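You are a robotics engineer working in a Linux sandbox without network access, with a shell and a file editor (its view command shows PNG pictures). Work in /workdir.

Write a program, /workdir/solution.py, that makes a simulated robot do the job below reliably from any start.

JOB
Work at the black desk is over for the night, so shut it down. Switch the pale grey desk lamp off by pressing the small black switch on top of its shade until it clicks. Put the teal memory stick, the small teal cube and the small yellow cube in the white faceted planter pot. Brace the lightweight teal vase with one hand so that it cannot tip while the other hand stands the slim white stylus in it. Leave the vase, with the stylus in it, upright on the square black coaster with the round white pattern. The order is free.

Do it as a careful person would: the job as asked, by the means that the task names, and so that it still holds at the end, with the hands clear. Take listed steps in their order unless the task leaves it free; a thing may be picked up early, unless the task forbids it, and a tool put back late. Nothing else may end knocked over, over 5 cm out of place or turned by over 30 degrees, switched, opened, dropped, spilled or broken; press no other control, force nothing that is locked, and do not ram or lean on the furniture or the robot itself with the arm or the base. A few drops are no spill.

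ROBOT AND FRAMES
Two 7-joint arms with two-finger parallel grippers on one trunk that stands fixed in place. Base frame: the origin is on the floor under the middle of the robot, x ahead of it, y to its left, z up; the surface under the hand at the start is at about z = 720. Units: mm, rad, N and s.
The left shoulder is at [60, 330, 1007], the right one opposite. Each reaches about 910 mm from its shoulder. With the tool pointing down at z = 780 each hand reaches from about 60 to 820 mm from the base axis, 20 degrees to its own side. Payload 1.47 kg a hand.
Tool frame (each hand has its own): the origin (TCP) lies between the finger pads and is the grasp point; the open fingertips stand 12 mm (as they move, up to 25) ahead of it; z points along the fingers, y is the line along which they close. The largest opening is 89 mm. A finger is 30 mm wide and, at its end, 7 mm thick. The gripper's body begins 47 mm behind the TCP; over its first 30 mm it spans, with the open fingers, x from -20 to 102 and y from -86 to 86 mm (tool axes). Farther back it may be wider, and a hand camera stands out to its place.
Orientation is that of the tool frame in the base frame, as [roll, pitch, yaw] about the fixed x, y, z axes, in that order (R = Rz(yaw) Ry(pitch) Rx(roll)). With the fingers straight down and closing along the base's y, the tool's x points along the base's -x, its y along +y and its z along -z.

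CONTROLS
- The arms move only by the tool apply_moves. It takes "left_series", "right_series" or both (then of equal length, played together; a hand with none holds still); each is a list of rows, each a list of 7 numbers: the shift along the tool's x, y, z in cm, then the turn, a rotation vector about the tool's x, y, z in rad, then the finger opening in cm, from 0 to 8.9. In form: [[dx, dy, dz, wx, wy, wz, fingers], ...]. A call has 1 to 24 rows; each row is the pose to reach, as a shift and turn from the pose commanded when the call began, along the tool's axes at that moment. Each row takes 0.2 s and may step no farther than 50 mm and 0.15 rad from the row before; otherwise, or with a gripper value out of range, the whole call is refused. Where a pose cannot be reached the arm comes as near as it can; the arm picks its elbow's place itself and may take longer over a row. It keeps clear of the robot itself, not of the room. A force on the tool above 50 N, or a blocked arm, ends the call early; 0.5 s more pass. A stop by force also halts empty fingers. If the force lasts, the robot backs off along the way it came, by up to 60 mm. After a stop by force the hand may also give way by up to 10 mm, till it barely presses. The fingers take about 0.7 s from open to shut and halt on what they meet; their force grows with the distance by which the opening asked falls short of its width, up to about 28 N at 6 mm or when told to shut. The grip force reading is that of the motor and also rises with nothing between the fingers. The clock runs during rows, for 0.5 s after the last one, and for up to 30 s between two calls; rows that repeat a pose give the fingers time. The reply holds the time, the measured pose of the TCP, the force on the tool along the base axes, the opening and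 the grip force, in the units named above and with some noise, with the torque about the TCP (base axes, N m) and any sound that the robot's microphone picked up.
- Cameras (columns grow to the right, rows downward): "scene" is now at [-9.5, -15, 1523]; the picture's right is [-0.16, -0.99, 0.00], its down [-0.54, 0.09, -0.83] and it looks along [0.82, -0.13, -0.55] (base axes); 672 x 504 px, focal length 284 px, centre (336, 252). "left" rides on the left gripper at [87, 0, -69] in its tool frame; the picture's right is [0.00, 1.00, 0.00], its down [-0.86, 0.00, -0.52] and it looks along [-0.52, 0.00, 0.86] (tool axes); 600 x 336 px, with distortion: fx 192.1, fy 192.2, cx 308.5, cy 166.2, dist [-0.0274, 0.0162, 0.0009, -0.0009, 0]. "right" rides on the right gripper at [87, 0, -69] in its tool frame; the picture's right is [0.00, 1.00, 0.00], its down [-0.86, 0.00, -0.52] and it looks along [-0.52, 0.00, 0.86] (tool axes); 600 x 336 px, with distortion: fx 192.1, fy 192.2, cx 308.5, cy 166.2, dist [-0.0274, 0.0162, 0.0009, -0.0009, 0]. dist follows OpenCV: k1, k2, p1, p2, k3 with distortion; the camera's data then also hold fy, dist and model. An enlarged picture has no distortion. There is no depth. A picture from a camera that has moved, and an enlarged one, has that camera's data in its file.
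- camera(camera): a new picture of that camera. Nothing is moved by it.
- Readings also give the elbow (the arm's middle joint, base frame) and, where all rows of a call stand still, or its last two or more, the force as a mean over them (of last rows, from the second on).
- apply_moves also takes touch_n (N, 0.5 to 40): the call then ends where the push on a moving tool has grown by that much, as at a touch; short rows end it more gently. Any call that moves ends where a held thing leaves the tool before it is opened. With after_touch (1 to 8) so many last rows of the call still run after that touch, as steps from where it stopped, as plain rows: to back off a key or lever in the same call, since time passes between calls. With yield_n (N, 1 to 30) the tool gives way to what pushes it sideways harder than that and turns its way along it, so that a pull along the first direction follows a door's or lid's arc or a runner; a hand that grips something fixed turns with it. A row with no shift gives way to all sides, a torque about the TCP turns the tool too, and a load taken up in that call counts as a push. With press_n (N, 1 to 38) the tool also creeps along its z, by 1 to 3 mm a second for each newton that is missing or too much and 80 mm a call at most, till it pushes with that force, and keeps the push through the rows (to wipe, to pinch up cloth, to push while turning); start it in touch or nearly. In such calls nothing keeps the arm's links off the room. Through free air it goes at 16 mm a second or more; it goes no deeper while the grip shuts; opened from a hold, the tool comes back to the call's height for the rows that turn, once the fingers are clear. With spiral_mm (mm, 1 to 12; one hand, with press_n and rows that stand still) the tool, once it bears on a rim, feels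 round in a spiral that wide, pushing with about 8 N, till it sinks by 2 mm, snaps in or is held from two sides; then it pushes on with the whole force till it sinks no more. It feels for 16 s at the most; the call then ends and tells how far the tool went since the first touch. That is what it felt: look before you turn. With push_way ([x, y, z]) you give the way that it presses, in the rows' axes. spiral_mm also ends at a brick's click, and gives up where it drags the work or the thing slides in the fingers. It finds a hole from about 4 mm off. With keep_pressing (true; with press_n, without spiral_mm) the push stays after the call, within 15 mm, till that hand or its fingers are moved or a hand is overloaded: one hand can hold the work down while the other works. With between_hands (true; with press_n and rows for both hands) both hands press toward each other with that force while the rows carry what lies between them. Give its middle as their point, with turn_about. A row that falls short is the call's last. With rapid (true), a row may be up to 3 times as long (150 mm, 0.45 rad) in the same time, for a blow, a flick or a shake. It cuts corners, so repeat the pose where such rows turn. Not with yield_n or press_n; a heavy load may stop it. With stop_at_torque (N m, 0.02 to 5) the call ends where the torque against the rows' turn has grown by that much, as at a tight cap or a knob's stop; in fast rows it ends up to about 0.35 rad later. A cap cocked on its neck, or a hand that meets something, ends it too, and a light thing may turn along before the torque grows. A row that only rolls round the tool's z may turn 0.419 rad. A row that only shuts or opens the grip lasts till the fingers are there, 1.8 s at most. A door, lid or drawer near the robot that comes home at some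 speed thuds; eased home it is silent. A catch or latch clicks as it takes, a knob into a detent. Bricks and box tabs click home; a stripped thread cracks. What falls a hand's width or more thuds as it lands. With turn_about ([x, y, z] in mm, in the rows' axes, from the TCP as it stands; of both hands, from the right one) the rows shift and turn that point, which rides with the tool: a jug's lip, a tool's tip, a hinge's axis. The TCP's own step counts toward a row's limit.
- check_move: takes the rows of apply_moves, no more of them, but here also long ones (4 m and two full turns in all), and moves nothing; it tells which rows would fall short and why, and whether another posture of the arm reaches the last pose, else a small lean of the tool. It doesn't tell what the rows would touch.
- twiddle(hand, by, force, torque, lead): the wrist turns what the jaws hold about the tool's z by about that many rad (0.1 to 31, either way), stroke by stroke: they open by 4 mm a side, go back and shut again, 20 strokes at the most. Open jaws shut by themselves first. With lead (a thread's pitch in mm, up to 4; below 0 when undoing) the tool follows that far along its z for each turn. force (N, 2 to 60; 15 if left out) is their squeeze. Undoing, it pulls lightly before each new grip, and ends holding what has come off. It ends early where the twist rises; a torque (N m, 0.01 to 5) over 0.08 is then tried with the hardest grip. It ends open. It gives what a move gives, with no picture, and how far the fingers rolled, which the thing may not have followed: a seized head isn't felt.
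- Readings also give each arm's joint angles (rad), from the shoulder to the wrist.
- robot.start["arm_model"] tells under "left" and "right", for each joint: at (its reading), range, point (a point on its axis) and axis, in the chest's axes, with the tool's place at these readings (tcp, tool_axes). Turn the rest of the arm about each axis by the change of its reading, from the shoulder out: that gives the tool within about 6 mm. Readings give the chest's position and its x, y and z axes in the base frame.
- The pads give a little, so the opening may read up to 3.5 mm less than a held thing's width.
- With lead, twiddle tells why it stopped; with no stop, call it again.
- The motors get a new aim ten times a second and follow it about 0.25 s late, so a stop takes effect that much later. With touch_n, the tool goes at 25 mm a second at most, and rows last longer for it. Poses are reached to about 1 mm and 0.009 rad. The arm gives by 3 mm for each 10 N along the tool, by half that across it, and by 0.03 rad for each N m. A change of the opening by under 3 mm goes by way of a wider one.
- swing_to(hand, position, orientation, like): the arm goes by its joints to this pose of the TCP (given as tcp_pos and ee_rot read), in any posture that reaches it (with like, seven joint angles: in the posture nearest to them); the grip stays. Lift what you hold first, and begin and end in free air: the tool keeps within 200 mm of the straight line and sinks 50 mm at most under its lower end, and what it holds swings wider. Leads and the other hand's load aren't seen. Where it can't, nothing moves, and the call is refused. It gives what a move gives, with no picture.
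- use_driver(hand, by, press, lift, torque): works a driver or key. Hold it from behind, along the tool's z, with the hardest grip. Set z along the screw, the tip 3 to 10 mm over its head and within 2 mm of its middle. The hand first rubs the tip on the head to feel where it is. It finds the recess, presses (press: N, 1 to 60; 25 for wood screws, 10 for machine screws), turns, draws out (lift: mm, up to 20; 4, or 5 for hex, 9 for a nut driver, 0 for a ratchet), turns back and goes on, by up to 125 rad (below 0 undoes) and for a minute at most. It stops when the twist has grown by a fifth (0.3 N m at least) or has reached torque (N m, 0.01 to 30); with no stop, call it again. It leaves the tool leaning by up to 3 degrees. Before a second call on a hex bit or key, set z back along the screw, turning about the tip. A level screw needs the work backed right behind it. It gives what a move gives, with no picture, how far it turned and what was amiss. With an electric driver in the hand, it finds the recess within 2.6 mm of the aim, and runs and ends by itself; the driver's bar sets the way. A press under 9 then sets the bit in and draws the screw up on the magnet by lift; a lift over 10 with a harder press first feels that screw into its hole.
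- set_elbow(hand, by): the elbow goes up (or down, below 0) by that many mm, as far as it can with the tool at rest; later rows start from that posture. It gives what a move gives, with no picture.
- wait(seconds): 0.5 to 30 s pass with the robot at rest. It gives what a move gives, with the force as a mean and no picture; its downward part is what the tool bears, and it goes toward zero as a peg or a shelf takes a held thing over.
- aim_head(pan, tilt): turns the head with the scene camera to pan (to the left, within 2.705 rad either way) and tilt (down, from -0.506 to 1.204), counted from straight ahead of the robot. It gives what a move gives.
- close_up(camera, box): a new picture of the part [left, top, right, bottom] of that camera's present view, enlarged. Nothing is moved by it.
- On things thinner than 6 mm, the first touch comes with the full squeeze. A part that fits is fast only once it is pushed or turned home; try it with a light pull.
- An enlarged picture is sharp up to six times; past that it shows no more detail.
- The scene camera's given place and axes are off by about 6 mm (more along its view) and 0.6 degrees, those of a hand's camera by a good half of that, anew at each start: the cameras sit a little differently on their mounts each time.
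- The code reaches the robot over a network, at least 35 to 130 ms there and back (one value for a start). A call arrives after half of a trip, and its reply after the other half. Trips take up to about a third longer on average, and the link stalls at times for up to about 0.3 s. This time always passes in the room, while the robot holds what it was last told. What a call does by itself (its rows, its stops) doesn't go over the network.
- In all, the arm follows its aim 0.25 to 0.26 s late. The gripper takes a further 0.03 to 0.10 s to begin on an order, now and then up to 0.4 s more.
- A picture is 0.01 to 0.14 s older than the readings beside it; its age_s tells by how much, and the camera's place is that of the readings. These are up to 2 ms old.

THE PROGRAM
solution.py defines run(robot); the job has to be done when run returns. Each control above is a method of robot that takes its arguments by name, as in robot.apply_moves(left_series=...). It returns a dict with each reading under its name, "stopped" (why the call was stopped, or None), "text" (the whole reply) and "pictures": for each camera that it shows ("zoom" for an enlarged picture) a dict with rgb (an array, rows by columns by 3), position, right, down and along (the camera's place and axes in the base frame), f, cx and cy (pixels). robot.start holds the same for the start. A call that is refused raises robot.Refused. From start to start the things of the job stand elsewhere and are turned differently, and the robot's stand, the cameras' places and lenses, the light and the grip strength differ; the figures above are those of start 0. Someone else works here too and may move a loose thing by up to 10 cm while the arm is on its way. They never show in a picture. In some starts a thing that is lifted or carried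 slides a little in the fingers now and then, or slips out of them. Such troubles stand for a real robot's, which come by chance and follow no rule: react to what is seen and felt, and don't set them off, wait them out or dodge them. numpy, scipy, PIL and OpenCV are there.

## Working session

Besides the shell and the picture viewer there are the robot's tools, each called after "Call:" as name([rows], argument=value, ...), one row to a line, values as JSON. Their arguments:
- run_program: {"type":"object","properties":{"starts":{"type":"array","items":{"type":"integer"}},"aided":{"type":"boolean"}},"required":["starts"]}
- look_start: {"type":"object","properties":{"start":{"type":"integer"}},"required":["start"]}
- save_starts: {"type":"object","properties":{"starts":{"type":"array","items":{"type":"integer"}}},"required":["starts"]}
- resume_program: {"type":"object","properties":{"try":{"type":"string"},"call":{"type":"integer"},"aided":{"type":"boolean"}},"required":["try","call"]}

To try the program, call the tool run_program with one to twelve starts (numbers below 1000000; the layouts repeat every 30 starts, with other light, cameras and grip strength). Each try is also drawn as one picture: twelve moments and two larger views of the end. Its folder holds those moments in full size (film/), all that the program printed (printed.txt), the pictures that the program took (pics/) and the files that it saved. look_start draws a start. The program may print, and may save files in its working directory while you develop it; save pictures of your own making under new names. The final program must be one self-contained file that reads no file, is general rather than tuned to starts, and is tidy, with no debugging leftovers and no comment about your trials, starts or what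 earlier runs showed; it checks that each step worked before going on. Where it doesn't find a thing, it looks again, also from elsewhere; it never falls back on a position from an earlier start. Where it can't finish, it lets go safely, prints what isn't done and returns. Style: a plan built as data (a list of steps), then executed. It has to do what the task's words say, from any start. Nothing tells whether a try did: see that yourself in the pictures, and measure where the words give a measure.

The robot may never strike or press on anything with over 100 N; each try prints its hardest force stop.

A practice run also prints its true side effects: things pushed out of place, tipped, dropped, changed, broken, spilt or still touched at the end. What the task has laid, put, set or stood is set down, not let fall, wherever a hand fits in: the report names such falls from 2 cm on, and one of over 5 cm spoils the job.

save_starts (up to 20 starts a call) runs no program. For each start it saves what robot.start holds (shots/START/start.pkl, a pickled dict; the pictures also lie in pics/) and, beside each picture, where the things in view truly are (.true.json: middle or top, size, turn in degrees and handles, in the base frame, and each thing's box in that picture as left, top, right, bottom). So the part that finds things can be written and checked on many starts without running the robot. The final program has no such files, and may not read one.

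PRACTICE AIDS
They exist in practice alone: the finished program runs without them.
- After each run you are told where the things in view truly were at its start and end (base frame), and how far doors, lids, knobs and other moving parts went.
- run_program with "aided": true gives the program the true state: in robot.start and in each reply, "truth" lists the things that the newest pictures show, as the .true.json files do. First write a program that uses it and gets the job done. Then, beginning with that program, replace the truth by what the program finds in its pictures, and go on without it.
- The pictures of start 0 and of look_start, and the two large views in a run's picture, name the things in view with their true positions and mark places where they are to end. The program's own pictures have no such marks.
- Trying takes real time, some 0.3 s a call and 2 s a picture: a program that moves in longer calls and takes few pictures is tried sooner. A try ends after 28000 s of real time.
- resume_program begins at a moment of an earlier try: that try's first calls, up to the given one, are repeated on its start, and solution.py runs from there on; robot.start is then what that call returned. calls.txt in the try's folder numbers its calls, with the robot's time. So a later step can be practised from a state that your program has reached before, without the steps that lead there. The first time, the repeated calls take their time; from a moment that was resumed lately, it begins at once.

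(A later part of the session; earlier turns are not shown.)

```bash
cd /workdir && sed -n 1,360p src/60_skills.py
```

```text
# ---------------------------------------------------------------- handling

# How a small thing is pinched: the width between the fingers, how high their tips stay and how the hand is turned
# to the thing; then how far from the thing's middle and at what lean (degrees) it may be done, best first.
Pinch = namedtuple("Pinch", "width above turn asides leans")
PINCHES = {
    "teal cube": Pinch(CUBE_EDGE, 10.0, 0, (0,), (0, -12, 12, -24, 24, -36, 36)),
    "yellow cube": Pinch(CUBE_EDGE, 10.0, 0, (0,), (0, -12, 12, -24, 24, -36, 36)),
    "memory stick": Pinch(18.0, 0.0, 0, (0, -7, 7), (0, -10, 10, -20, 20)),
    "stylus": Pinch(2 * STYLUS_RADIUS, 0.0, 0, (61, 55, 49), (-12, 0, -20)),
}
# Pinches that only serve to bring a thing out of a tight spot.
MAKESHIFT_PINCHES = {
    "memory stick": [Pinch(53.0, 1.0, 90, (0, -6, 6, -11, 11), (0, -12, 12, -24, 24, -36, 36)),
                     Pinch(18.0, 0.0, 0, (14, -14, 21, -21), (0, -12, 12, -24, 24))],
    "stylus": [Pinch(2 * STYLUS_RADIUS, 0.0, 0, (0, -30, 30, -55, 55), (0, -15, 15, -30, 30, -45, 45))],
}
VESSELS = {"teal cube": "planter", "yellow cube": "planter", "memory stick": "planter", "stylus": "vase"}
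PAD_HALF = 15.0
CARRY_GRIP, BRACE_GRIP, CARRY_HEIGHT = 66.0, 92.0, 18.0
FACINGS = np.radians(np.arange(-180, 180, 20))
VASE_BALLS = np.array([(0, 0, z, r) for z, r in ((45, 45), (78, 37), (105, 26), (135, 20), (155, 22))]
                      + [(*point, 12) for point in hoops([(12, 24)], 8)])
Team = namedtuple("Team", "cost place left way")


def way_to_vase(tool):
    """The open fingers come in where the vase is slim, and then sink round its belly."""
    high = shifted(tool, 22 * UP)
    return [backed(high, 70), high, tool]


def best_of_each(options, now=None, count=1):
    """So many unlike options for each way, best first; postures far from `now` count as a little worse."""
    if now is not None:
        options = [option._replace(cost=option.cost + 0.25 * effort(option.postures[0], now)) for option in options]
    best = {}
    for option in sorted(options, key=cost_of):
        kept = best.setdefault(option.index, [])
        if len(kept) < count and all(np.abs(option.postures[0] - other.postures[0]).max() > 0.35 for other in kept):
            kept.append(option)
    return sorted(itertools.chain(*best.values()), key=cost_of)


class Worker(Watcher):
    """The handling that the job is made of. Anything that goes amiss raises Setback."""

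    def __init__(self, robot):
        super().__init__(robot)
        # Places of the vase at which the hands could not meet.
        self.cramped_places = []

    def approach(self, hand, name, plan, space, opening=None, still_good=lambda way: True):
        """Goes to the start of the best way to a thing, and looks at the thing again from there.

        plan(thing) gives the ways and their costs, space() where to judge them. Gives the way, fitted to the look."""
        for _ in range(5):
            before = self.things[name]
            ways, costs = plan(before)
            planned = np.array(ways[self.reach(hand, ways, costs, space())])
            if opening:
                self.grip(hand, opening)
            way = self.spot(hand, name).change_since(before) @ planned
            distance, angle = span(planned[1], way[1])
            near = distance < 3 and angle < 0.06 or distance < 18 and angle < 0.25 and self.fits(hand, space(), way)
            if near and still_good(way):
                return way
        raise Setback(f"the {name} is never where it was last seen")

    def feel_to(self, hand, goal, pace=2.5):
        """Creeps towards the goal and stops at a touch; tells whether it touched."""
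        stopped = self.glide(hand, goal, pace=pace, touch_n=3.0)["stopped"]
        self.check_hold(hand)
        return bool(stopped)

    def take(self, hand, name, least, most):
        """Shuts the fingers on a thing whose width has to lie between least and most."""
        width = self.grip(hand, 0)
        if self.readings["stopped"] or not least < width < most:
            raise Setback(f"the {hand} fingers missed the {name}")
        frame = np.linalg.inv(self.tool(hand)) @ self.things[name].frame
        frame[1, 3] = 0.0
        self.held[hand] = Hold(name, frame, max(0.3 * width, 5))
        self.offered.discard(name)

    def check_hold(self, hand):
        if self.held[hand] and self.width(hand) < self.held[hand].least:
            raise Setback(f"the {self.held[hand].name} slipped out of the {hand} hand")

    def let_go(self, hand, spare):
        self.grip(hand, self.width(hand) + spare)
        self.held[hand] = self.loads[hand] = None

    def draw_back(self, hand, by=70.0):
        """Takes the open hand back the way its fingers point, or as near to that as there is room for."""
        tool, space = self.tool(hand), self.space(hand, without=self.things)
        goals = [shifted(backed(tool, share * by), up * UP) for share in (1, 0.7, 0.4) for up in (15, 0, 30)]
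        ways = np.array([blend(tool, goal, (0, 0.5, 1)) for goal in goals])
        gap, strain, _ = space.rate(np.tile(self.joints(hand), (len(ways), 1)), ways)
        self.glide(hand, goals[np.argmin(tightness(gap, strain) + 0.3 * np.arange(len(ways)))], pace=15)

    def park(self, hand):
        """Takes the hand up and out of the head's view of the work."""
        side, work = (1 if hand == "left" else -1), self.space(hand, TRAVEL_OPENING)
        work.soft, work.give = [rod(self.head.position, point, 5) for point in carry(self.desk_frame, WORK_AREA)], 72.0
        if work.clearance(self.joints(hand)[None])[0] < 25 or self.tool(hand)[2, 3] < 1000:
            self.reach(hand, [[grasp(np.array([x, side * y, z]), facing, lean)]
                              for x, y, z in ((330, 330, 1230), (330, 330, 1050), (200, 500, 1280), (150, 650, 1280))
                              for facing in FACINGS[::2] for lean in (-0.6, 0.0, 0.6)], work=work)

    def park_left(self):
        try:
            self.park("left")
        except NoRoom:
            self.park("right")
            self.park("left")

    def take_stock(self):
        """Clears the head's view and finds where everything is now; gives the picture."""
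        self.park_left()
        self.park("right")
        overview = self.overview()
        self.survey(overview)
        self.at_rest = True
        return overview

    def hover(self, point):
        """Takes the right hand to where its camera overlooks the desk round a point, given in the desk's frame."""
        point = carry(self.desk_frame, point)
        self.reach("right", [[grasp(point, facing, lean, 210)] for facing in FACINGS for lean in (-0.3, 0, 0.3, 0.6)])

    def get_bearings(self):
        """Looks the desk over with the head, and checks that against a look from the right hand."""
        overview = self.take_stock()
        self.hover(WORK_MIDDLE)
        self.align_head(overview)

    def search(self, *names):
        """Looks for things whose places are not known, with the head and then the right hand; gives those not found."""
        missing = lambda: [name for name in names if name not in self.things and name not in self.stowed]
        if missing() and not self.at_rest:
            self.take_stock()
        for point in SEARCH_POINTS:
            if missing():
                with contextlib.suppress(NoRoom):
                    self.hover(point)
                    self.scan("right", missing())
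        return missing()

    def need(self, *names):
        missing = self.search(*names)
        if missing:
            raise Setback("not to be found: " + ", ".join(missing))

    def recover(self):
        """After a setback: puts down what the hands hold, takes them clear, and looks afresh."""
        for hand in ("right", "left"):
            hold = self.held[hand]
            if hold and self.width(hand) > hold.least and hand == "right":
                self.put_vase_aside() if hold.name == "vase" else self.put_aside()
                continue
            vessel = hold and self.things.get(VESSELS.get(hold.name))
            if vessel and apart(self.tool(hand)[:3, 3], vessel.foot) < 90:
                self.offered.add(hold.name)
            if self.tool(hand)[2, 3] < DESK_Z + 200:
                self.let_go(hand, 8 if self.tool(hand)[2, 2] < -0.75 else WIDE_OPEN)
                self.draw_back(hand)
            self.held[hand] = self.loads[hand] = None
        self.take_stock()

    # ---- the lamp

    def switch_lamp_off(self):
        """Presses the switch with the edge of one finger, while the other stands out beyond the lamp's cap."""
        switch, axis = self.find_switch(), self.desk_frame[:3, :3] @ SWITCH_AXIS
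        ways = []
        for facing, side in itertools.product(math.atan2(axis[1], axis[0]) + np.radians(range(-40, 20, 10)), (1, -1)):
            along = unit(heading(facing) - axis * (heading(facing) @ axis))
            axes = np.column_stack([-axis, np.cross(axis, along), along]) @ about((0, 1, 0), radians(-4))
            on_it = pose(axes, switch - axes @ (-PAD_HALF, side * (TRAVEL_OPENING / 2 + 3.5), 16))
            ways.append([shifted(on_it, -30 * axis), shifted(on_it, -7 * axis), shifted(on_it, 9 * axis)])
        self.grip("right", TRAVEL_OPENING)
        clear, near, deep = ways[self.reach("right", ways, work=self.space("right", without=["lamp cap"]))]
        before = self.lamp_glow()
        self.move("right", near, pace=10)
        for force in (2.5, 2.0, 2.0):
            reply = self.glide("right", deep, pace=0.8, touch_n=force)
            if "click" in reply["text"] or not reply["stopped"]:
                break
        self.glide("right", shifted(self.tool("right"), -10 * axis), pace=3)
        self.move("right", clear, pace=10)
        if self.lamp_glow() > before * (0.97 if "click" in reply["text"] else 0.85):
            raise Setback("the lamp's light has not gone out")
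        self.lamp_off = True

    def find_switch(self):
        """Sights the switch with the right hand's camera from two sides."""
        guess, sightings = carry(self.desk_frame, SWITCH_PLACE), []
        ahead = math.atan2(self.desk_frame[1, 0], self.desk_frame[0, 0])
        for facing, distance in ((-15, 120), (30, 85), (-25, 85), (10, 70)):
            self.reach("right", [[grasp(guess, ahead + radians(facing + turn), radians(lean), distance)]
                                 for turn in (-8, 0, 8) for lean in (80, 85, 90)])
            sightings += self.sight_switch(self.look("right"))
            switch = meeting_point(sightings)
            if switch is not None:
                self.align_desk(switch)
                return switch
        raise Setback("the lamp's switch is not to be seen")

    # ---- small things

    def lead_gap(self, tool, width, opening):
        """How far the lead stays from the fingers, and from the space between them, as they close on this width."""
        tip, half = tip_reach(width), opening / 2 + 7
        jaws = block((-PAD_HALF, PAD_HALF), (-half, half), (tip - 45, tip)).moved(tool)
        return jaws.distance(beads(2, *self.lead[::3])[:, :3]).min() - LEAD_RADIUS

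    def finger_gap(self, solids, tool, opening):
        balls = finger_balls(opening)
        return (gap_to(solids, carry(tool, balls[:, :3])) - balls[:, 3]).min()

    def fouls(self, tool, width, opening, margin):
        """Whether a pinch at this pose would catch the lead or land on the clamp's plate."""
        return min(self.lead_gap(tool, width, opening), self.finger_gap(self.in_room([CLAMP_PLATE]), tool, opening)) < margin

    def finger_room(self, name, width, tool):
        """The widest fair opening for a pinch at this pose, and the gap that it leaves to the thing's neighbours."""
        near = [solid for other, thing in self.things.items() if other != name for solid in thing.solids()]
        near += self.in_room([CLAMP_PLATE])
        for spare in (18, 13, 9, 6):
            gap = min(self.finger_gap(near, tool, width + spare), self.lead_gap(tool, width, width + spare))
            if gap > 2:
                break
        return width + spare, gap

    def under_lead(self, thing, margin, motion=np.eye(4)):
        """Whether the lead crosses a flat thing, or comes within the margin, once the thing has made this motion."""
        half = KINDS[thing.name].solids[0].half
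        plan = carry(motion, thing.spine()) * (1, 1, 0) + DESK_Z * UP
        return half[2] < 8 and self.gap_to_lead(plan).min() < half[1] + margin

    def lifts(self, thing, grip):
        """Strings of motions that lift a thing which is held at `grip`, each with its cost.

        A thing under the lead is drawn out with its far end kept low, so that the lead slides down and off it."""
        if not self.under_lead(thing, 5):
            return [([pose(np.eye(3), up * UP) for up in (6, 15, 25, 35)], 0.0)]
        solid, (inward, across) = thing.solids()[0], self.desk_frame[:3, :2].T
        crossing = self.lead[solid.distance(self.lead).argmin()]
        away = across * np.sign((grip - crossing) @ across)
        length = (crossing - solid.middle) @ away + np.abs(away @ solid.rotation) @ solid.half + 18
        along = solid.rotation[:, 0] * math.copysign(1, solid.rotation[:, 0] @ (grip - crossing))
        far_end, hinge, lifts = thing.foot - solid.half[0] * along, np.cross(along, UP), []
        for slant, slope in itertools.product((0, -0.45, 0.45), (1.2, 0.8, 0.3)):
            slide = length * (away + slant * inward)
            motions = [pose(about(hinge, steep * slope), far_end + share * slide + up * UP) @ pose(np.eye(3), -far_end)
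                       for share, steep, up in ((0.25, 0.5, 6), (0.6, 0.8, 6), (1, 1, 6), (1, 1, 35))]
            swept = np.concatenate([carry(motion, thing.spine()) for motion in motions])
            gap = min(*gap_to(self.obstacles(without=[thing.name, "coaster"]), swept), self.gap_to_edge(thing.foot + slide))
            lifts.append((motions, np.linalg.norm(slide) / 25 * (2.2 - slope) + slope + max(12 - gap, 0)))
        return lifts

    def pinch_ways(self, thing, pinch, wary=False):
        """Ways to look at a thing, pinch it and lift it, and their costs; if wary, only those that foul nothing."""
        sides, ways, costs = KINDS[thing.name].sides, [], []
        for side, aside, lean in itertools.product(range(sides), pinch.asides, np.radians(pinch.leans)):
            facing = thing.yaw + radians(pinch.turn) + side * 2 * math.pi / sides
            tip = thing.foot + aside * heading(facing) + UP * (pinch.above + PAD_HALF * abs(math.sin(lean)))
            tool = grasp(tip, facing, lean, tip_reach(pinch.width))
            opening, gap = self.finger_room(thing.name, pinch.width, tool)
            if wary and self.fouls(tool, pinch.width, opening, 1.0):
                continue
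            bump = gap_to(self.in_room(UNEVEN), tip) < 18 and pinch.above < 5
            cost = (5 * abs(lean - radians(pinch.leans[0])) + 0.4 * pinch.asides.index(aside)
                    + (pinch.width + 18 - opening) / 8 + max(2 - gap, 0) + 1.5 * bump)
            for motions, lift_cost in self.lifts(thing, tip):
                ways.append([backed(tool, 75), backed(tool, 30), tool, *(motions @ tool)])
                costs.append(cost + lift_cost)
        if not ways:
            raise NoRoom(f"the fingers have no room beside the {thing.name}")
        return ways, costs

    def pinch_space(self, pinch, without=()):
        flat = [name for name in self.things if name not in ("planter", "vase")]
        return self.space("right", pinch.width + 14, without=[*flat, *without])

    def sink_fingers(self, tool, pinch):
        """Feels down to the pose of a pinch and eases off at a touch; gives how much too high the touch came."""
        if not self.feel_to("right", tool if pinch.above else shifted(tool, -2 * UP)):
            return 0.0
        touch = self.tool("right")
        self.glide("right", shifted(touch, 1.2 * UP))
        return touch[2, 3] - tool[2, 3]

    def pick(self, name, pinch, wary):
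        """Pinches a small thing with the right hand and lifts it. Fingers that land on something low go narrower."""
        def comes_free(way):
            fouls = wary and self.fouls(way[2], pinch.width, pinch.width + 6, -0.5)
            return not (fouls or self.under_lead(self.things[name], 0, way[-1] @ np.linalg.inv(way[2])))

        self.openings["right"] = min(pinch.width + 18, TRAVEL_OPENING)
        _, above, tool, *way_out = self.approach("right", name, lambda thing: self.pinch_ways(thing, pinch, wary),
                                                 lambda: self.pinch_space(pinch), still_good=comes_free)
        self.openings["right"], _ = self.finger_room(name, pinch.width, tool)
        self.move("right", above, backed(tool, 16), pace=15)
        too_high = self.sink_fingers(tool, pinch)
        if 2.5 < too_high < 7:
            self.grip("right", pinch.width + 5)
            too_high = self.sink_fingers(tool, pinch)
        if too_high > 11 - pinch.above / 2:
            raise Setback(f"the fingers came down on something beside the {name}")
        self.take("right", name, min(pinch.width / 2, 5), pinch.width + min(0.3 * pinch.width, 8))
        solid = KINDS[name].solids[0].moved(self.held["right"].frame)
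        reach = solid.rotation[:, 0] * (solid.half[0] - solid.half[1])
        self.loads["right"] = beads(solid.half[1] + 1, solid.middle - reach, solid.middle + reach)
        del self.things[name]
        self.move("right", shifted(tool, 6 * UP), *way_out, pace=10)
        self.check_hold("right")

    def fetch(self, name):
        """Picks a small thing up properly, first bringing it into the open if there is no room for that."""
        for wary, pinch in itertools.product((True, False), (PINCHES[name], *MAKESHIFT_PINCHES.get(name, ()))):
            try:
                self.pick(name, pinch, wary)
            except NoRoom:
                continue
            if pinch is not PINCHES[name]:
                self.put_aside()
                self.pick(name, PINCHES[name], True)
            return
        raise NoRoom(f"the right hand has no room to take the {name}")

    def free_spots(self, radius, without=()):
        """Even places on the desk, near the robot, with so much room round them."""
        spots = carry(self.desk_frame, [(x, y, DESK_Z) for x in range(55, 270, 35) for y in range(75, 400, 35)])
        return spots[(gap_to(self.obstacles(without), spots) > radius) & (self.gap_to_bumps(spots) > 36)]

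    def gap_to_bumps(self, points):
        return np.minimum(gap_to(self.in_room(UNEVEN), points), self.gap_to_lead(points))

    def gap_to_edge(self, points):
        return carry(np.linalg.inv(self.desk_frame), points)[..., :2].min(-1)

    def gap_to_lead(self, points):
        return spatial.KDTree(self.lead).query(points)[0] - LEAD_RADIUS

    def put_aside(self):
        """Lays the small thing that the right hand holds on a free part of the desk."""
        name, frame, _ = self.held["right"]
        if name == "stylus" and abs((self.tool("right") @ frame)[2, 0]) > 0.85:
            self.glide("right", at_level(self.tool("right"), DESK_Z + VASE_HEIGHT + 175), pace=15)
        obstacles, places, costs = self.obstacles(), [], []
        for spot, yaw in itertools.product(self.free_spots(20), FACINGS[::2]):
            place = Thing(name, spot, yaw)
            room = min(gap_to(obstacles, place.spine()).min() - 4, self.gap_to_bumps(place.spine()).min() + 6)
            if room > 11 and self.gap_to_edge(place.spine()).min() > 34:
                places.append(place)
                costs.append(max(110 - room, 0) / 25 + max(32 - room, 0) / 4)
```

```bash
cd /workdir && sed -n 360,700p src/60_skills.py
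```

```text
                costs.append(max(110 - room, 0) / 25 + max(32 - room, 0) / 4)
        if not places:
            raise NoRoom(f"there is no free place for the {name}")
        order = np.argsort(costs)[:120]
        tools = [places[k].frame @ np.linalg.inv(frame) for k in order]
        ways = [[shifted(tool, 45 * UP), shifted(tool, 4 * UP), backed(tool, 60)] for tool in tools]
        k = self.reach("right", ways, np.array(costs)[order], self.space("right", self.width("right") + 14))
        self.move("right", shifted(tools[k], 25 * UP), pace=15)
        self.feel_to("right", shifted(tools[k], -3 * UP))
        self.things[name] = places[order[k]]
        self.let_go("right", 12)
        self.move("right", backed(self.tool("right"), 60), pace=15)

    def planter_ways(self, planter):
        """The held thing's ways into the planter: from a look at it, over the mouth, down as far as fingers go."""
        hold, ways, costs = self.held["right"], [], []
        middle = carry(hold.frame, KINDS[hold.name].solids[0].middle)
        held_lean = math.asin(hold.frame[0, 2])
        for facing, lean in itertools.product(np.radians(range(0, 360, 10)), np.radians([0, -7, 7, -14, 14, -22, 22, -30, 30])):
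            axes, depth = tool_axes(facing, lean), 45 - 30 * abs(lean)
            inside = pose(axes, planter.foot + UP * (PLANTER_HEIGHT - 6) - axes @ (middle[0], 0, tip_reach(20)))
            over = backed(inside, 28 + 25 * abs(lean))
            ways.append([shifted(over, 14 * UP - 30 * heading(facing)), over, backed(inside, 6 - depth)])
            costs.append(6 * abs(lean) + 2 * abs(lean - held_lean) + 20 * max(abs(lean) - 0.4, 0))
        return ways, costs

    def stow(self, name):
        """Puts a small thing in the planter; one that has left the hand there already is only looked at."""
        self.need("planter", "vase")
        on_desk = name not in self.offered or not self.search(name)
        if on_desk:
            self.need(name)
            self.fetch(name)
            self.lower_into_planter(name)
        if not (on_desk and self.seen_in_planter(name)):
            self.peer_into_planter()
            if not self.seen_in_planter(name):
                raise Setback(f"the {name} is not to be seen in the planter")
        self.stowed.add(name)

    def peer_into_planter(self):
        """Takes the right hand's camera to where it sees the whole floor of the planter."""
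        eye = self.things["planter"].foot + UP * (PLANTER_HEIGHT + 160)
        views = [(tool_axes(facing, lean), eye + 20 * heading(facing)) for facing in FACINGS for lean in (0, 0.3)]
        self.reach("right", [[pose(axes, place - axes @ HAND_CAMERA)] for axes, place in views])

    def lower_into_planter(self, name):
        space = lambda: self.space("right", self.width("right") + 8, without=["planter"])
        for offset in (0, 6, -6):
            view, over, deep = self.approach("right", "planter", self.planter_ways, space)
            shift = offset * over[:3, 0]
            self.move("right", shifted(over, shift), pace=15)
            self.feel_to("right", shifted(deep, shift), pace=2.8)
            top = carry(self.tool("right") @ self.held["right"].frame, 2 * KINDS[name].solids[0].middle)
            if top[2] < DESK_Z + PLANTER_HEIGHT + 2:
                break
            self.move("right", over, pace=10)
        else:
            raise Setback(f"the {name} does not go into the planter")
        self.let_go("right", 7)
        self.offered.add(name)
        self.move("right", shifted(over, shift), backed(over, 8), view, pace=12)

    # ---- the vase

    def vase_paths(self, start, goal):
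        """The best few paths for the vase's foot, low over the desk and round whatever is there, with their costs."""
        bends = carry(self.desk_frame, [(x, y, DESK_Z) for x in range(45, 400, 35) for y in range(45, 440, 35)])
        bends = np.vstack([(start + goal) / 2, bends])
        legs = np.stack([np.linalg.norm(bends - end, axis=1) for end in (start, goal)]) + 1e-6
        shares, first = np.linspace(0, 1, 17)[:, None, None], (legs[0] / legs.sum(0))[:, None]
        tracks = np.swapaxes(start + (bends - start) * np.minimum(shares / first, 1)
                             + (goal - bends) * np.maximum((shares - first) / (1 - first), 0), 0, 1)
        heights = np.repeat([CARRY_HEIGHT, 35, 80], len(tracks))
        paths = np.tile(tracks, (3, 1, 1)) + heights[:, None, None] * UP
        balls = paths[:, 1:-1, None] + VASE_BALLS[:, :3]
        gaps = np.minimum(gap_to(self.obstacles(without=["vase"]), balls), self.gap_to_lead(balls) + 4) - VASE_BALLS[:, 3]
        gaps = gaps.min(2)
        costs = (tightness(np.maximum(gaps + 10, 0)).mean(1) + np.maximum(-gaps.min(1), 0) / 2 + heights / 18
                 + np.tile(legs.sum(0), 3) / 200)
        chosen = []
        for k in np.argsort(costs)[:60]:
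            if all(np.abs(paths[k] - paths[other]).max() > 30 for other in chosen):
                chosen.append(k)
        return [(costs[k], paths[k, ::2]) for k in chosen[:3]]

    def vase_space(self):
        return self.space("right", WIDE_OPEN, without=["vase"])

    def carry_ways(self, vase, goal):
        """Whole ways to take the vase, carry it upright to the goal and leave it there."""
        grips, ends = list(itertools.product(FACINGS, np.radians((54, 66, 80)))), []
        for foot in (vase.foot, goal):
            ways = [way_to_vase(grasp(foot + UP * CARRY_GRIP, facing, lean, 3)) for facing, lean in grips]
            ends.append(best_of_each(self.vase_space().rank(self.joints("right"), ways)))
        pairs = [(a.cost + b.cost + 0.6 * abs(turn), grips[a.index], turn) for a, b in itertools.product(*ends)
                 for turn in [wrapped(grips[b.index][0] - grips[a.index][0])] if grips[a.index][1] == grips[b.index][1]]
        pairs = sorted(pairs, key=lambda pair: pair[0])[:40]
        ways, costs = [], []
        for (cost, path), (_, (facing, lean), turn) in itertools.product(self.vase_paths(vase.foot, goal), pairs):
            facings = facing + turn * np.r_[0, np.linspace(0, 1, len(path)), 1]
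            tools = [grasp(foot + UP * CARRY_GRIP, f, lean, 3) for foot, f in zip([vase.foot, *path, goal], facings)]
            ways.append([*way_to_vase(tools[0]), *tools[1:-1], *way_to_vase(tools[-1])[::-1]])
            costs.append(cost + 0.3 * abs(turn) + 1.0 * (lean < radians(60)))
        if not ways:
            raise NoRoom("the right arm has no room to carry the vase")
        return ways, costs

    def carry_vase(self, goal, onto=None):
        """Carries the vase with the right hand to the goal, which is looked at on the way if it is a thing."""
        _, high, tool, *path, down, _, _ = self.approach(
            "right", "vase", lambda vase: self.carry_ways(vase, goal), self.vase_space, WIDE_OPEN)
        self.move("right", backed(high, 45), high, pace=14)
        self.move("right", tool, pace=6)
        self.take("right", "vase", 72, 87)
        foot = self.held["right"].frame[:3, 3]
        self.bear_vase(path[:1], pace=8)
        if onto:
            far = max(sum(apart(carry(step, foot), goal) > 105 for step in path), 1)
            self.bear_vase(path[1:far])
            self.things["vase"] = Thing("vase", carry(self.tool("right"), foot))
            if not self.glance("right", onto):
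                self.take_in(self.look_closely(goal + hoops([(0, 180)])), [onto], goal, STRAY)
            path, seen = path[far - 1:], self.things[onto].foot
            if apart(seen, goal) > 20:
                raise Setback(f"the {onto} is not where it was")
            goal = at_height(seen, goal[2])
        miss = at_height(goal - carry(down, foot), 0)
        self.bear_vase([shifted(step, miss * (k + 1) / len(path)) for k, step in enumerate(path)])
        self.set_vase_down(shifted(down, miss))

    def bear_vase(self, steps, pace=22.0):
        """Moves with the vase in hand, and makes sure on the way that it has not sunk in the fingers."""
        for k in range(0, len(steps), 3):
            self.move("right", *steps[k:k + 3], pace=pace)
            if self.width("right") < 76:
                raise Setback("the vase slides in the fingers")

    def set_vase_down(self, tool):
        """Lowers the vase at this tool pose till it stands, lets go and draws back."""
        self.feel_to("right", shifted(tool, -6 * UP), pace=2.0)
        foot = (self.tool("right") @ self.held["right"].frame)[:3, 3]
        self.things["vase"] = Thing("vase", at_height(foot, DESK_Z))
        self.let_go("right", WIDE_OPEN)
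        clear, high, _ = way_to_vase(self.tool("right"))
        self.glide("right", high, clear, pace=10)

    def put_vase_aside(self):
        """Sets the vase down on the nearest free piece of desk that the hand can go straight to."""
        tool = self.tool("right")
        foot = at_height((tool @ self.held["right"].frame)[:3, 3], DESK_Z)
        spots = foot + np.array([r * heading(a) for r in (0, 15, 30, 50, 75, 100) for a in FACINGS[::2]])
        room = np.minimum(gap_to(self.obstacles(without=["vase"]), spots), self.gap_to_edge(spots))
        room = np.minimum(room, self.gap_to_lead(spots) + 5)
        ways = np.array([[tool, shifted(tool, (spot - foot) / 2), shifted(tool, spot - foot)] for spot in spots])
        gap, _, _ = self.vase_space().rate(np.tile(self.joints("right"), (len(ways), 1)), ways)
        k = np.argmin(np.linalg.norm(spots - foot, axis=1) + 5 * np.maximum(45 - room, 0) + 10 * np.maximum(4 - gap, 0))
        self.glide("right", ways[k, -1], pace=15)
        self.set_vase_down(at_level(ways[k, -1], DESK_Z + CARRY_GRIP))

    def put_vase_on_coaster(self):
        self.need("vase", "coaster")
        self.carry_vase(at_height(self.things["coaster"].foot, DESK_Z + COASTER_HEIGHT), onto="coaster")
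        self.take_stock()
        self.need("vase", "coaster")
        if not self.vase_on_coaster():
            raise Setback("the vase does not stand on the middle of the coaster")

    def vase_on_coaster(self):
        return {"vase", "coaster"} <= set(self.things) and apart(self.things["vase"].foot, self.things["coaster"].foot) < 18

    # ---- the stylus

    def brace_ways(self, foot):
        tools = [grasp(foot + UP * BRACE_GRIP, facing, lean, 3)
                 for facing in np.radians(np.arange(-120, 20, 20)) for lean in np.radians([78, 88])]
        return [[backed(tool, 75), tool] for tool in tools]

    def standing_ways(self, foot, lean, tip):
        """Ways to lower a stylus, whose tip is at `tip` in the tool frame, from over the vase to its floor."""
        ways = []
        for facing in FACINGS:
            axes = tool_axes(facing, lean)
            down = pose(axes, foot + 3 * UP - axes @ tip)
            ways.append([shifted(down, UP * (VASE_HEIGHT + 25)), shifted(down, UP * 70), backed(down, 35), down])
        return ways

    def standing_space(self, left_at=None):
        space = self.space("right", 30.0, without=["vase", "stylus"], other_at=left_at)
        space.load = None
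        return space

    def teams(self, feet, costs, lean, tip):
        """Ways for the left hand to brace the vase at one of the places while the right lowers the stylus.

        Gives them best first, one for each way of the right hand; the left camera sees how the stylus hangs."""
        ways = {"left": np.array([self.brace_ways(foot) for foot in feet]),
                "right": np.array([self.standing_ways(foot, lean, tip) for foot in feet])}
        spaces = {"left": self.space("left", WIDE_OPEN, ["vase", "stylus"], [self.arms["right"].home]),
                  "right": self.standing_space([self.arms["left"].home])}
        lefts, rights = (best_of_each(spaces[hand].rank(self.joints(hand), np.concatenate(ways[hand])), self.joints(hand), 4)
                         for hand in ("left", "right"))
        left_balls = [self.arms["left"].balls(left.postures[[0, 1, 1, 1]], WIDE_OPEN) for left in lefts]
        right_balls = [self.arms["right"].balls(right.postures, 30.0) for right in rights]
        pairs, teams = [], {}
        for (a, left), (b, right) in itertools.product(enumerate(lefts), enumerate(rights)):
            (place, i), (right_place, j) = divmod(left.index, ways["left"].shape[1]), divmod(right.index, len(FACINGS))
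            if place == right_place and abs(ways["right"][place, j, 0, :3, 1] @ ways["left"][place, i, 0, :3, 2]) > 0.55:
                pairs.append((Team(costs[place] + left.cost + right.cost, place, left, ways["right"][place, j]), a, b))
        for team, a, b in sorted(pairs, key=lambda pair: pair[0].cost)[:2000]:
            gap, right = ball_gaps(*left_balls[a], *right_balls[b]).min(), rights[b]
            squeeze = team.left.cost + right.cost + tightness(gap)
            team = team._replace(cost=team.cost + tightness(gap) + max(squeeze - 5, 0))
            if gap > LEAST_GAP and (right.index not in teams or team.cost < teams[right.index].cost):
                teams[right.index] = team
        return sorted(teams.values(), key=cost_of)

    def team_costs(self, feet, costs, lean):
        """The cost of the best team at each of the places, for a stylus that is pinched at this lean."""
        pinch, best = PINCHES["stylus"], np.full(len(feet), np.inf)
        tip = tool_axes(0, lean).T @ (-STYLUS_HALF - pinch.asides[0], 0, 0) + (0, 0, tip_reach(pinch.width))
        for team in self.teams(feet, costs, math.pi / 2 + lean, tip):
            best[team.place] = min(best[team.place], team.cost)
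        return best

    def hindrance(self, feet):
        """How much harder it is to take the stylus while the vase stands at each of the places."""
        for pinch in (PINCHES["stylus"], *MAKESHIFT_PINCHES["stylus"]):
            ways, costs = self.pinch_ways(self.things["stylus"], pinch)
            picks = best_of_each(self.pinch_space(pinch, ["vase"]).rank(self.joints("right"), ways, costs))[:20]
            if picks:
                postures = np.concatenate([pick.postures for pick in picks])
                middles, radii = self.arms["right"].balls(postures, TRAVEL_OPENING)
                gaps = np.array([(gap_to(Thing("vase", foot).solids(), middles) - radii).reshape(len(picks), -1).min(1)
                                 for foot in feet])
                return np.minimum(([pick.cost - picks[0].cost for pick in picks] + tightness(gaps - 8)).min(1), 8)
        return 0.0

    def bring_vase_to_hand(self):
        """Moves the vase, unless both hands can work well where it stands and it leaves room to take the stylus."""
        here = self.things["vase"].foot
        feet = np.vstack([here, self.free_spots(62, without=["vase"])])
        distances = np.linalg.norm(feet - here, axis=1)
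        beyond_lead = (feet - self.lead[0]) @ self.desk_frame[:3, 1] > 0
        hazard = (7.0 * beyond_lead + np.maximum(70 - self.gap_to_lead(feet), 0) / 20
                  + np.maximum(160 - self.gap_to_edge(feet), 0) / 50)
        costs = (1.5 + distances / 400 + hazard) * (distances > 0) + 0.6 * self.hindrance(feet)
        costs += [8 * sum(apart(foot, tried) < 40 for tried in self.cramped_places) for foot in feet]
        by_lean = np.array([self.team_costs(feet, costs, lean) for lean in np.radians(PINCHES["stylus"].leans)])
        places = [k for k in np.argsort(np.minimum(by_lean, costs + 30).sum(0)) if np.isfinite(by_lean[:, k]).any()]
        for place in places[:4]:
            if place == 0:
                return
            with contextlib.suppress(NoRoom):
                return self.carry_vase(feet[place])
        raise NoRoom("the vase cannot be brought to where both hands reach it")

    def meet_at_vase(self, lean, tip):
        """Brings the stylus over the vase in a posture that leaves the left hand room, and braces the vase with that."""
        for team in self.teams([self.things["vase"].foot], [0.0], lean, tip)[:4]:
            with contextlib.suppress(NoRoom):
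                self.reach("right", [team.way], work=self.standing_space(team.left.postures))
                return self.brace_vase(team.way)
        self.cramped_places.append(self.things["vase"].foot)
        raise NoRoom("the hands cannot both get to the vase")

    def brace_vase(self, way):
        """Takes hold of the vase with the left hand, clear of the right arm on its way down."""
        postures = self.standing_space().rate(self.joints("right")[None], np.array([way]))[2][0]

        def plan(vase):
            ways = self.brace_ways(vase.foot)
            return ways, [20 * max(0.55 - abs(way[0, :3, 1] @ start[:3, 2]), 0) for start, _ in ways]

        _, brace = self.approach("left", "vase", plan, lambda: self.space("left", WIDE_OPEN, ["vase"], postures), WIDE_OPEN)
        self.move("left", backed(brace, 50), brace, pace=14)
        self.take("left", "vase", 50, 82)

    def stand_stylus(self):
        """Stands the stylus in the vase with the right hand while the left braces the vase."""
        self.need("stylus", "vase")
        self.bring_vase_to_hand()
        self.fetch("stylus")
        frame = self.held["right"].frame
        down = frame[:3, 0] * -np.sign(frame[0, 0])
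        tip, lean = carry(frame, STYLUS_RADIUS * UP) + STYLUS_HALF * down, math.acos(down[2])
        self.meet_at_vase(lean, tip)
        if apart(self.things["vase"].foot, carry(self.tool("right"), tip)) > 22:
            ways = self.standing_ways(self.things["vase"].foot, lean, tip)
            costs = [20 * max(0.55 - abs(way[0][:3, 1] @ self.tool("left")[:3, 2]), 0) for way in ways]
            self.reach("right", ways, costs, self.standing_space())
        self.lower_stylus(tip, down)
        self.let_go("right", 20)
        self.offered.add("stylus")
        self.glide("right", backed(self.tool("right"), 35), pace=12)
        self.let_go("left", WIDE_OPEN)
        self.glide("left", backed(self.tool("left"), 75), pace=15)
        if self.seen_in_vase(self.look("left")):
            self.stowed.add("stylus")
        self.take_stock()
        if "stylus" not in self.stowed:
            raise Setback("the stylus is not to be seen in the vase")

    def lower_stylus(self, tip, down):
        """Aims the stylus at the vase's mouth by the left camera, and lowers it to the vase's floor."""
        offsets = itertools.cycle((0, 6, -6))
        for _ in range(6):
            self.check_hold("right")
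            mouth, tip, down = self.sight_stylus(tip, down)
            tool = self.tool("right")
            over = shifted(tool, mouth + 14 * UP - carry(tool, tip))
            if apart(carry(tool, tip), mouth) > 12:
                self.move("right", shifted(over, 12 * UP), pace=8)
                continue
            over = shifted(over, next(offsets) * at_height(self.tool("left")[:3, 2], 0))
            self.move("right", over, pace=8)
            if not self.feel_to("right", shifted(over, -34 * UP), pace=3.0):
                break
            self.move("right", shifted(over, 12 * UP), pace=8)
        else:
            raise Setback("the stylus does not find the vase's mouth")
        floor = shifted(over, -UP * (VASE_HEIGHT + 14))
        if not self.feel_to("right", shifted(floor, 14 * UP), pace=5.0):
            self.feel_to("right", shifted(floor, -5 * UP), pace=1.5)
```

```bash
cd /workdir && cat src/55_watcher.py; cat runs/030_start244/calls.txt | cut -c1-110 | head -140
```

```text
# ---------------------------------------------------------------- looking

Hold = namedtuple("Hold", "name frame least")
STRAY = 130.0


def silhouette(name, foot, with_stylus=False):
    """Clouds of points whose hulls cover a tall thing in any picture."""
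    clouds = [(VASE if name == "vase" else hoops([(0, 30), (33, 44), (PLANTER_HEIGHT, 39)])) * 1.05 + foot]
    return clouds + [hoops([(VASE_HEIGHT, 13), (170, 26)]) + foot] * with_stylus


class Watcher(Body):
    """What the robot learns from its cameras."""

    def __init__(self, robot):
        super().__init__(robot)
        self.held = {hand: None for hand in self.arms}
        self.head = View(robot.start["pictures"]["scene"])
        self.camera_errors = {camera: np.zeros(3) for camera in ("scene", "left", "right")}
        self.lamp_off, self.head_aligned, self.last_coaster = False, False, None
        # Where each thing was expected when a hand's camera last failed to see it.
        self.missed = {}

    def look(self, hand):
        picture = self.call("camera", camera=hand)["pictures"][hand]
        return View(picture, self.tool(hand)[:3, :3] @ self.camera_errors[hand])

    def look_closely(self, points):
        """An enlarged picture of these points from the head's camera."""
        picture = self.call("close_up", camera="scene", box=self.head.box(points))["pictures"]["zoom"]
        return View(picture, self.camera_errors["scene"])

    def turn_head(self, pan, tilt):
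        self.call("aim_head", pan=float(pan), tilt=float(tilt))
        self.head = View(self.call("camera", camera="scene")["pictures"]["scene"])

    def calibrate(self, hand):
        """Learns how far the hand's camera is off from where its picture shows the fingers' screws."""
        if self.width(hand) < WIDE_OPEN - 1:
            self.grip(hand, WIDE_OPEN)
        view, tool = self.look(hand), self.tool(hand)
        guesses = np.mgrid[-9:10:1.5, -9:10:1.5, -12:13:2].reshape(3, -1).T @ view.axes @ tool[:3, :3]
        score, shift = settle(view, FINGER_SCREWS, lambda shifts: tool @ frames_of(0 * shifts, shifts), guesses, (1, 1, 1), 1)
        if score > 0.85:
            self.camera_errors[hand] -= shift

    # ---- the desk and the lamp

    def place_desk(self, view, middle, radius):
        """Sets the desk's frame by the orange mouse pad; tells whether the picture shows that."""
        score, pad = find_thing(view, "mouse pad", middle, radius, lambda points: points[:, 0] > -200)
        if score < LOOKS["mouse pad"].least:
            return False
        turn = about(UP, wrapped(pad.yaw - PAD_YAW, math.pi))
        self.move_desk(pose(turn, pad.foot - turn @ PAD_PLACE))
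        return True

    def move_desk(self, frame):
        self.desk_frame, self.lead = frame, carry(frame, LEAD)

    def get_ready(self):
        self.calibrate("left")
        self.calibrate("right")
        self.find_desk()

    def find_desk(self):
        """Finds the desk, looking round if need be, and leaves the head aimed at the work."""
        pans = [0.0, -0.7, 0.7]
        while not self.place_desk(self.head, (450, 0), 650):
            if not pans:
                raise Setback("the desk is not to be seen")
            self.turn_head(pans.pop(0), 0.75)
        sight = carry(self.desk_frame, WORK_AREA).mean(0) - self.head.position
        self.turn_head(math.atan2(sight[1], sight[0]), math.atan2(-sight[2], math.hypot(*sight[:2])))
        pad = carry(self.desk_frame, PAD_PLACE)
        self.place_desk(self.look_closely(pad + hoops([(0, 200)])), pad, 50)

    def align_desk(self, switch):
        """Corrects the desk's frame by where the hand's camera has found the switch."""
        self.move_desk(shifted(self.desk_frame, at_height(switch - carry(self.desk_frame, SWITCH_PLACE), 0)))

    def sight_switch(self, view):
        """The sight line to the lamp's switch in a list, which is empty if the picture does not show it."""
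        guess = carry(self.desk_frame, SWITCH_PLACE)
        plane = np.linalg.svd([guess - view.position])[2][1:]
        frames = lambda shifts: np.array([pose(self.desk_frame[:3, :3], place) for place in guess + shifts @ plane])
        guesses = np.mgrid[-30:31:2, -30:31:2].reshape(2, -1).T
        score, shift = settle(view, SWITCH_MARKS, frames, guesses, (1, 1), 2)
        return [(view.position, unit(guess + shift @ plane - view.position))] * bool(score > 0.7)

    def lamp_glow(self):
        """How bright the wall behind the lamp is, against the wall higher up."""
        view = self.look("right")
        lit, unlit = (np.nanmean(view.read(view.rgb.mean(2), view.pixels(carry(self.desk_frame, wall))))
                      for wall in (LAMPLIT_WALL, UNLIT_WALL))
        return lit / unlit

    # ---- the things on the desk

    def in_sight(self, view, points):
        """Which of the points lie over the desk, with no furniture between them and the camera."""
        lines = points[:, None] + np.linspace(0, 0.9, 40)[:, None] * (view.position - points)[:, None]
        on_desk = carry(np.linalg.inv(self.desk_frame), points)[:, :2].min(1) > -10
        return on_desk & (gap_to(self.in_room(FURNITURE.values()), lines).min(1) > -15)

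    def less_tall_things(self, view, but=None):
        """The view without what the vase and the planter cover, and so without what is in them."""
        return view.without(*(cloud for name in TALL if name != but and name in self.things for cloud in
                              silhouette(name, self.things[name].foot, name == "vase" and "stylus" in self.offered)))

    def less_all_things(self, view):
        solids = [solid for name, thing in self.things.items() if name not in TALL for solid in thing.solids()]
        return self.less_tall_things(view).without(*(
            solid.middle + corners(*[(-1, 1)] * 3) * solid.half @ solid.rotation.T for solid in solids))

    def seek(self, view, name, middle, radius, avoid=()):
        """Looks for one thing in a picture, not at the places to avoid; gives the match and the thing, or None."""
        def allowed(points):
            return self.in_sight(view, points) & [all(apart(point, other) > 18 for other in avoid) for point in points]

        view = view if name == "vase" else self.less_tall_things(view, but=name)
        score, thing = find_thing(view, name, middle, radius, allowed)
        return score, thing if score >= LOOKS[name].least + 0.12 * (name in self.stowed) else None

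    def seek_covered_coaster(self, view, last):
        """Looks for the coaster's border round the vase's foot; at its last place, a little of that is enough."""
        view, foot = self.less_tall_things(view), self.things["vase"].foot
        score, thing = fit_thing(view, "covered coaster", (*last.foot[:2], last.yaw))
        stayed = apart(thing.foot, last.foot) < 10 and apart(foot, last.foot) < 100
        score, thing = best_fit([((score + 0.3) * stayed, last),
                                 find_thing(view, "covered coaster", foot, 90, lambda points: self.in_sight(view, points))])
        if score >= LOOKS["covered coaster"].least:
            self.things["coaster"] = Thing("coaster", thing.foot, thing.yaw)

    def take_in(self, view, names, middle, radius):
        """Notes where on the desk the picture shows the named things."""
        scores = {}
        for name in (name for name in (*BULKY, "stylus", "yellow cube", "teal cube", "memory stick") if name in names):
            scores[name], thing = self.seek(view, name, middle, radius)
            if thing:
                self.things[name] = thing
            else:
                del scores[name]
        teal = sorted({"teal cube", "memory stick"} & set(scores), key=scores.get)
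        if len(teal) == 2 and apart(*(self.things[name].foot for name in teal)) < 18:
            _, self.things[teal[0]] = self.seek(view, teal[0], middle, radius, [self.things[teal[1]].foot])
            if not self.things[teal[0]]:
                del self.things[teal[0]], scores[teal[0]]
        self.stowed -= set(scores)
        if "stylus" in scores:
            self.offered.discard("stylus")

    def overview(self):
        area = carry(self.desk_frame, WORK_AREA)
        return self.look_closely(np.vstack([area, area + UP * VASE_HEIGHT]))

    def survey(self, view):
        """Finds everything on the desk afresh in an overview."""
        self.last_coaster, self.things = self.things.get("coaster", self.last_coaster), {}
        self.take_in(view, KINDS, carry(self.desk_frame, WORK_AREA).mean(0), 310)
        if "vase" in self.things and "coaster" not in self.things and self.last_coaster:
            self.seek_covered_coaster(view, self.last_coaster)
        if "vase" in self.things and "stylus" in self.offered - self.stowed and self.seen_in_vase(view):
            self.stowed.add("stylus")
        self.lead = trace_lead(self.less_all_things(view), carry(self.desk_frame, LEAD), self.desk_frame[:3, 1], 70)

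    def align_head(self, overview):
        """Learns how far the head's camera is off, from the things that the right hand's camera sees as well."""
        view = self.look("right")
        fits = [(thing, *self.seek(view, name, thing.foot, 35)) for name, thing in self.things.items()]
        pairs = [(thing.foot - overview.position, seen.foot - thing.foot) for thing, score, seen in fits if seen and score > 0.7]

        def misses(error):
            return np.concatenate([0.1 * error] + [(error - ray * error[2] / ray[2] - shift)[:2] for ray, shift in pairs])

        error = optimize.least_squares(misses, np.zeros(3), loss="soft_l1", f_scale=1.5).x
        self.camera_errors["scene"] += error
        overview.position += error
        self.survey(overview)
        self.head_aligned = True

    def scan(self, hand, names):
        self.take_in(self.look(hand), names, self.tool(hand)[:3, 3], 260)

    def glance(self, hand, name):
        """Looks for a thing from near by, and notes what else is plainly no longer where it was. Gives it or None."""
        view = self.look(hand)
        held = [hold.name for hold in self.held.values() if hold]
        for other in (other for other in TALL if other in self.things and other not in (name, *held)):
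            score, thing = self.seek(view, other, self.things[other].foot, STRAY)
            if score > 0.7 and apart(thing.foot, self.things[other].foot) > 12:
                self.things[other] = thing
        _, thing = self.seek(view, name, self.things[name].foot, STRAY)
        if not thing and name not in BULKY:
            score, thing = confirm_thing(self.less_tall_things(view), self.things[name])
            thing = thing if score > 0.55 * LOOKS[name].least else None
        self.things[name] = thing or self.things[name]
        if name not in BULKY:
            near = (self.lead[:, 2] < DESK_Z + 12) & (gap_to(self.things[name].solids(), self.lead) < 60)
            self.lead = trace_lead(self.less_all_things(view), self.lead, self.desk_frame[:3, 1], 18, near)
        return thing

    def spot(self, hand, name):
        """Finds a thing again from near by. Where the head has found it anew after a miss, the head is trusted."""
        expected, missed = self.things[name].foot, self.missed.pop(name, None)
        if not self.glance(hand, name) and (missed is None or apart(missed, expected) > 10):
            self.missed[name] = expected
            raise Setback(f"the {name} is not to be seen where it was")
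        return self.things[name]

    def seen_in_planter(self, name):
        """Whether the right hand's camera sees the thing's tint in the planter's mouth."""
        view, foot = self.look("right"), self.things["planter"].foot
        mouth, rim = (view.read(view.tint(LOOKS[name].guises[0][0].tint), view.pixels(foot + UP * PLANTER_HEIGHT + points))
                      for points in (hoops([(0, 30 * math.sqrt(k / 16)) for k in range(1, 16)], 48), hoops([(0, 34)])))
        return np.mean(mouth > np.nanmedian(rim) + 0.8) > 0.01

    # ---- the stylus at the vase

    def sight_mouth(self, view):
        """Where the middle of the vase's mouth is."""
        guesses = [(*self.things["vase"].foot[:2] + shift, 0, 1) for shift in np.mgrid[-12:13:4, -12:13:4].reshape(2, -1).T]
        score, (x, y, _, _) = settle(view, [VASE_MOUTH], standing_frames, guesses, (1, 1, 0, 0.02), 3)
        return at_height((x, y) if score > 0.4 else self.things["vase"].foot, DESK_Z + VASE_HEIGHT)

    def sight_stylus(self, tip, down):
        """The vase's mouth, and the held stylus's tip and direction in the right tool's frame, by the left camera."""
        view, tool = self.look("left"), self.tool("right")
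        grip = tip - down * ((tip - tip_reach(2 * STYLUS_RADIUS) * UP) @ down)

        def frames(settings):
            """From rows of the stylus's tilt in the fingers, its length below them, and a shift across them."""
            turns = Rotation.from_rotvec(settings[:, :1] * (0, 1, 0))
            upright = Rotation.from_matrix(rod(down, 0 * down, 1).rotation)
            return tool @ frames_of((turns * upright).as_rotvec(), grip + turns.apply(down) * settings[:, 1:2]
                                    + turns.apply(np.cross(down, (0, 1, 0))) * settings[:, 2:])

        guesses = list(itertools.product(np.arange(-0.4, 0.41, 0.02), math.dist(tip, grip) + np.arange(-15, 21, 5), [0]))
        score, settings = best_fit(settle(view, marks, frames, guesses, (0.007, 1, 1), 3) for marks in STYLUS_ENDS)
        if score > 0.62:
            end = np.linalg.inv(tool) @ frames(settings[None])[0]
            tip, down = end[:3, 3], -end[:3, 2]
        return self.sight_mouth(view), tip, down

    def seen_in_vase(self, view):
        """Whether the picture shows the end of the stylus standing out of the vase's mouth."""
        foot = self.things["vase"].foot

        def frames(settings):
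            """From rows of where the stylus passes the mouth and how it leans."""
            leans = unit(np.column_stack([np.clip(settings[:, 2:], -0.35, 0.35), np.ones(len(settings))]))
            mouths = foot + np.column_stack([np.clip(settings[:, :2], -14, 14), np.full(len(settings), VASE_HEIGHT)])
            return frames_of(np.cross(UP, leans), mouths + 45 * leans) @ np.diag([1, -1, -1, 1])

        guesses = list(itertools.product(*[range(-12, 13, 4)] * 2, *[(-0.25, -0.12, 0, 0.12, 0.25)] * 2))
        return settle(view, STYLUS_ENDS[1], frames, guesses, (1, 1, 0.03, 0.03), 3)[0] > 0.6
1 0.1 s camera
2 0.2 s camera
3 2.3 s aim_head
4 2.3 s camera
5 2.4 s close_up
6 3.6 s apply_moves
7 9.5 s apply_moves
8 11.1 s apply_moves
9 11.1 s camera
10 13.2 s apply_moves
11 13.2 s camera
12 14.0 s apply_moves
13 16.4 s apply_moves
14 16.5 s camera
15 17.8 s apply_moves
16 21.0 s apply_moves
17 22.4 s apply_moves
18 23.5 s apply_moves
19 23.6 s camera
20 29.1 s apply_moves
21 29.1 s close_up
22 38.0 s apply_moves
23 38.0 s camera
24 46.4 s apply_moves
25 46.4 s camera
26 48.2 s apply_moves
27 50.9 s apply_moves
28 51.8 s apply_moves
29 53.1 s apply_moves
30 58.1 s apply_moves
31 58.1 s camera
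32 59.6 s apply_moves
33 65.0 s apply_moves
34 65.9 s apply_moves
35 68.3 s apply_moves
36 68.3 s camera
37 73.1 s apply_moves
38 73.2 s close_up
39 79.2 s apply_moves
40 79.7 s close_up
41 84.0 s close_up
42 88.6 s close_up
43 97.0 s apply_moves
44 97.1 s camera
45 99.6 s apply_moves
46 101.8 s apply_moves
47 102.6 s apply_moves
48 103.5 s apply_moves
49 104.8 s apply_moves
50 107.9 s apply_moves
51 108.0 s camera
52 109.7 s apply_moves
53 115.2 s apply_moves
54 116.1 s apply_moves
55 118.5 s apply_moves
56 118.5 s camera
57 122.5 s apply_moves
58 122.6 s close_up
59 136.6 s swing_to
60 137.9 s swing_to
61 143.3 s apply_moves
62 144.2 s apply_moves
63 145.6 s apply_moves
64 145.7 s camera
65 147.8 s apply_moves
66 149.2 s apply_moves
67 150.6 s apply_moves
68 151.8 s apply_moves
69 153.1 s apply_moves
70 154.6 s apply_moves
71 156.4 s apply_moves
72 159.4 s apply_moves
73 160.3 s apply_moves
74 162.8 s apply_moves
75 164.2 s apply_moves
76 169.2 s apply_moves
77 169.3 s camera
78 171.9 s apply_moves
79 174.1 s apply_moves
80 174.9 s apply_moves
81 176.0 s apply_moves
82 177.3 s apply_moves
83 186.7 s apply_moves
84 187.9 s swing_to
85 189.2 s swing_to
86 194.6 s apply_moves
87 197.3 s apply_moves
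88 198.5 s apply_moves
89 203.3 s apply_moves
90 204.5 s apply_moves
91 204.5 s camera
92 206.7 s apply_moves
93 208.3 s apply_moves
94 208.4 s camera
95 209.4 s apply_moves
96 212.3 s apply_moves
97 216.5 s apply_moves
98 218.6 s apply_moves
99 219.6 s apply_moves
100 220.7 s apply_moves
101 221.7 s apply_moves
102 223.2 s apply_moves
103 223.2 s camera
104 224.5 s apply_moves
105 228.7 s apply_moves
106 232.3 s apply_moves
107 232.3 s close_up
108 243.3 s apply_moves
109 248.6 s apply_moves
110 251.1 s apply_moves
111 252.3 s apply_moves
112 252.3 s camera
113 254.5 s apply_moves
114 255.8 s apply_moves
115 257.3 s apply_moves
116 258.4 s apply_moves
117 261.0 s apply_moves
118 263.6 s apply_moves
119 263.6 s camera
120 263.7 s close_up
121 266.2 s apply_moves
122 268.6 s apply_moves
123 269.5 s apply_moves
124 272.2 s apply_moves
125 273.4 s apply_moves
126 278.8 s apply_moves
127 278.8 s close_up
128 283.5 s close_up
129 288.0 s close_up
130 292.2 s close_up
131 296.7 s close_up
132 301.0 s close_up
133 305.6 s close_up
```

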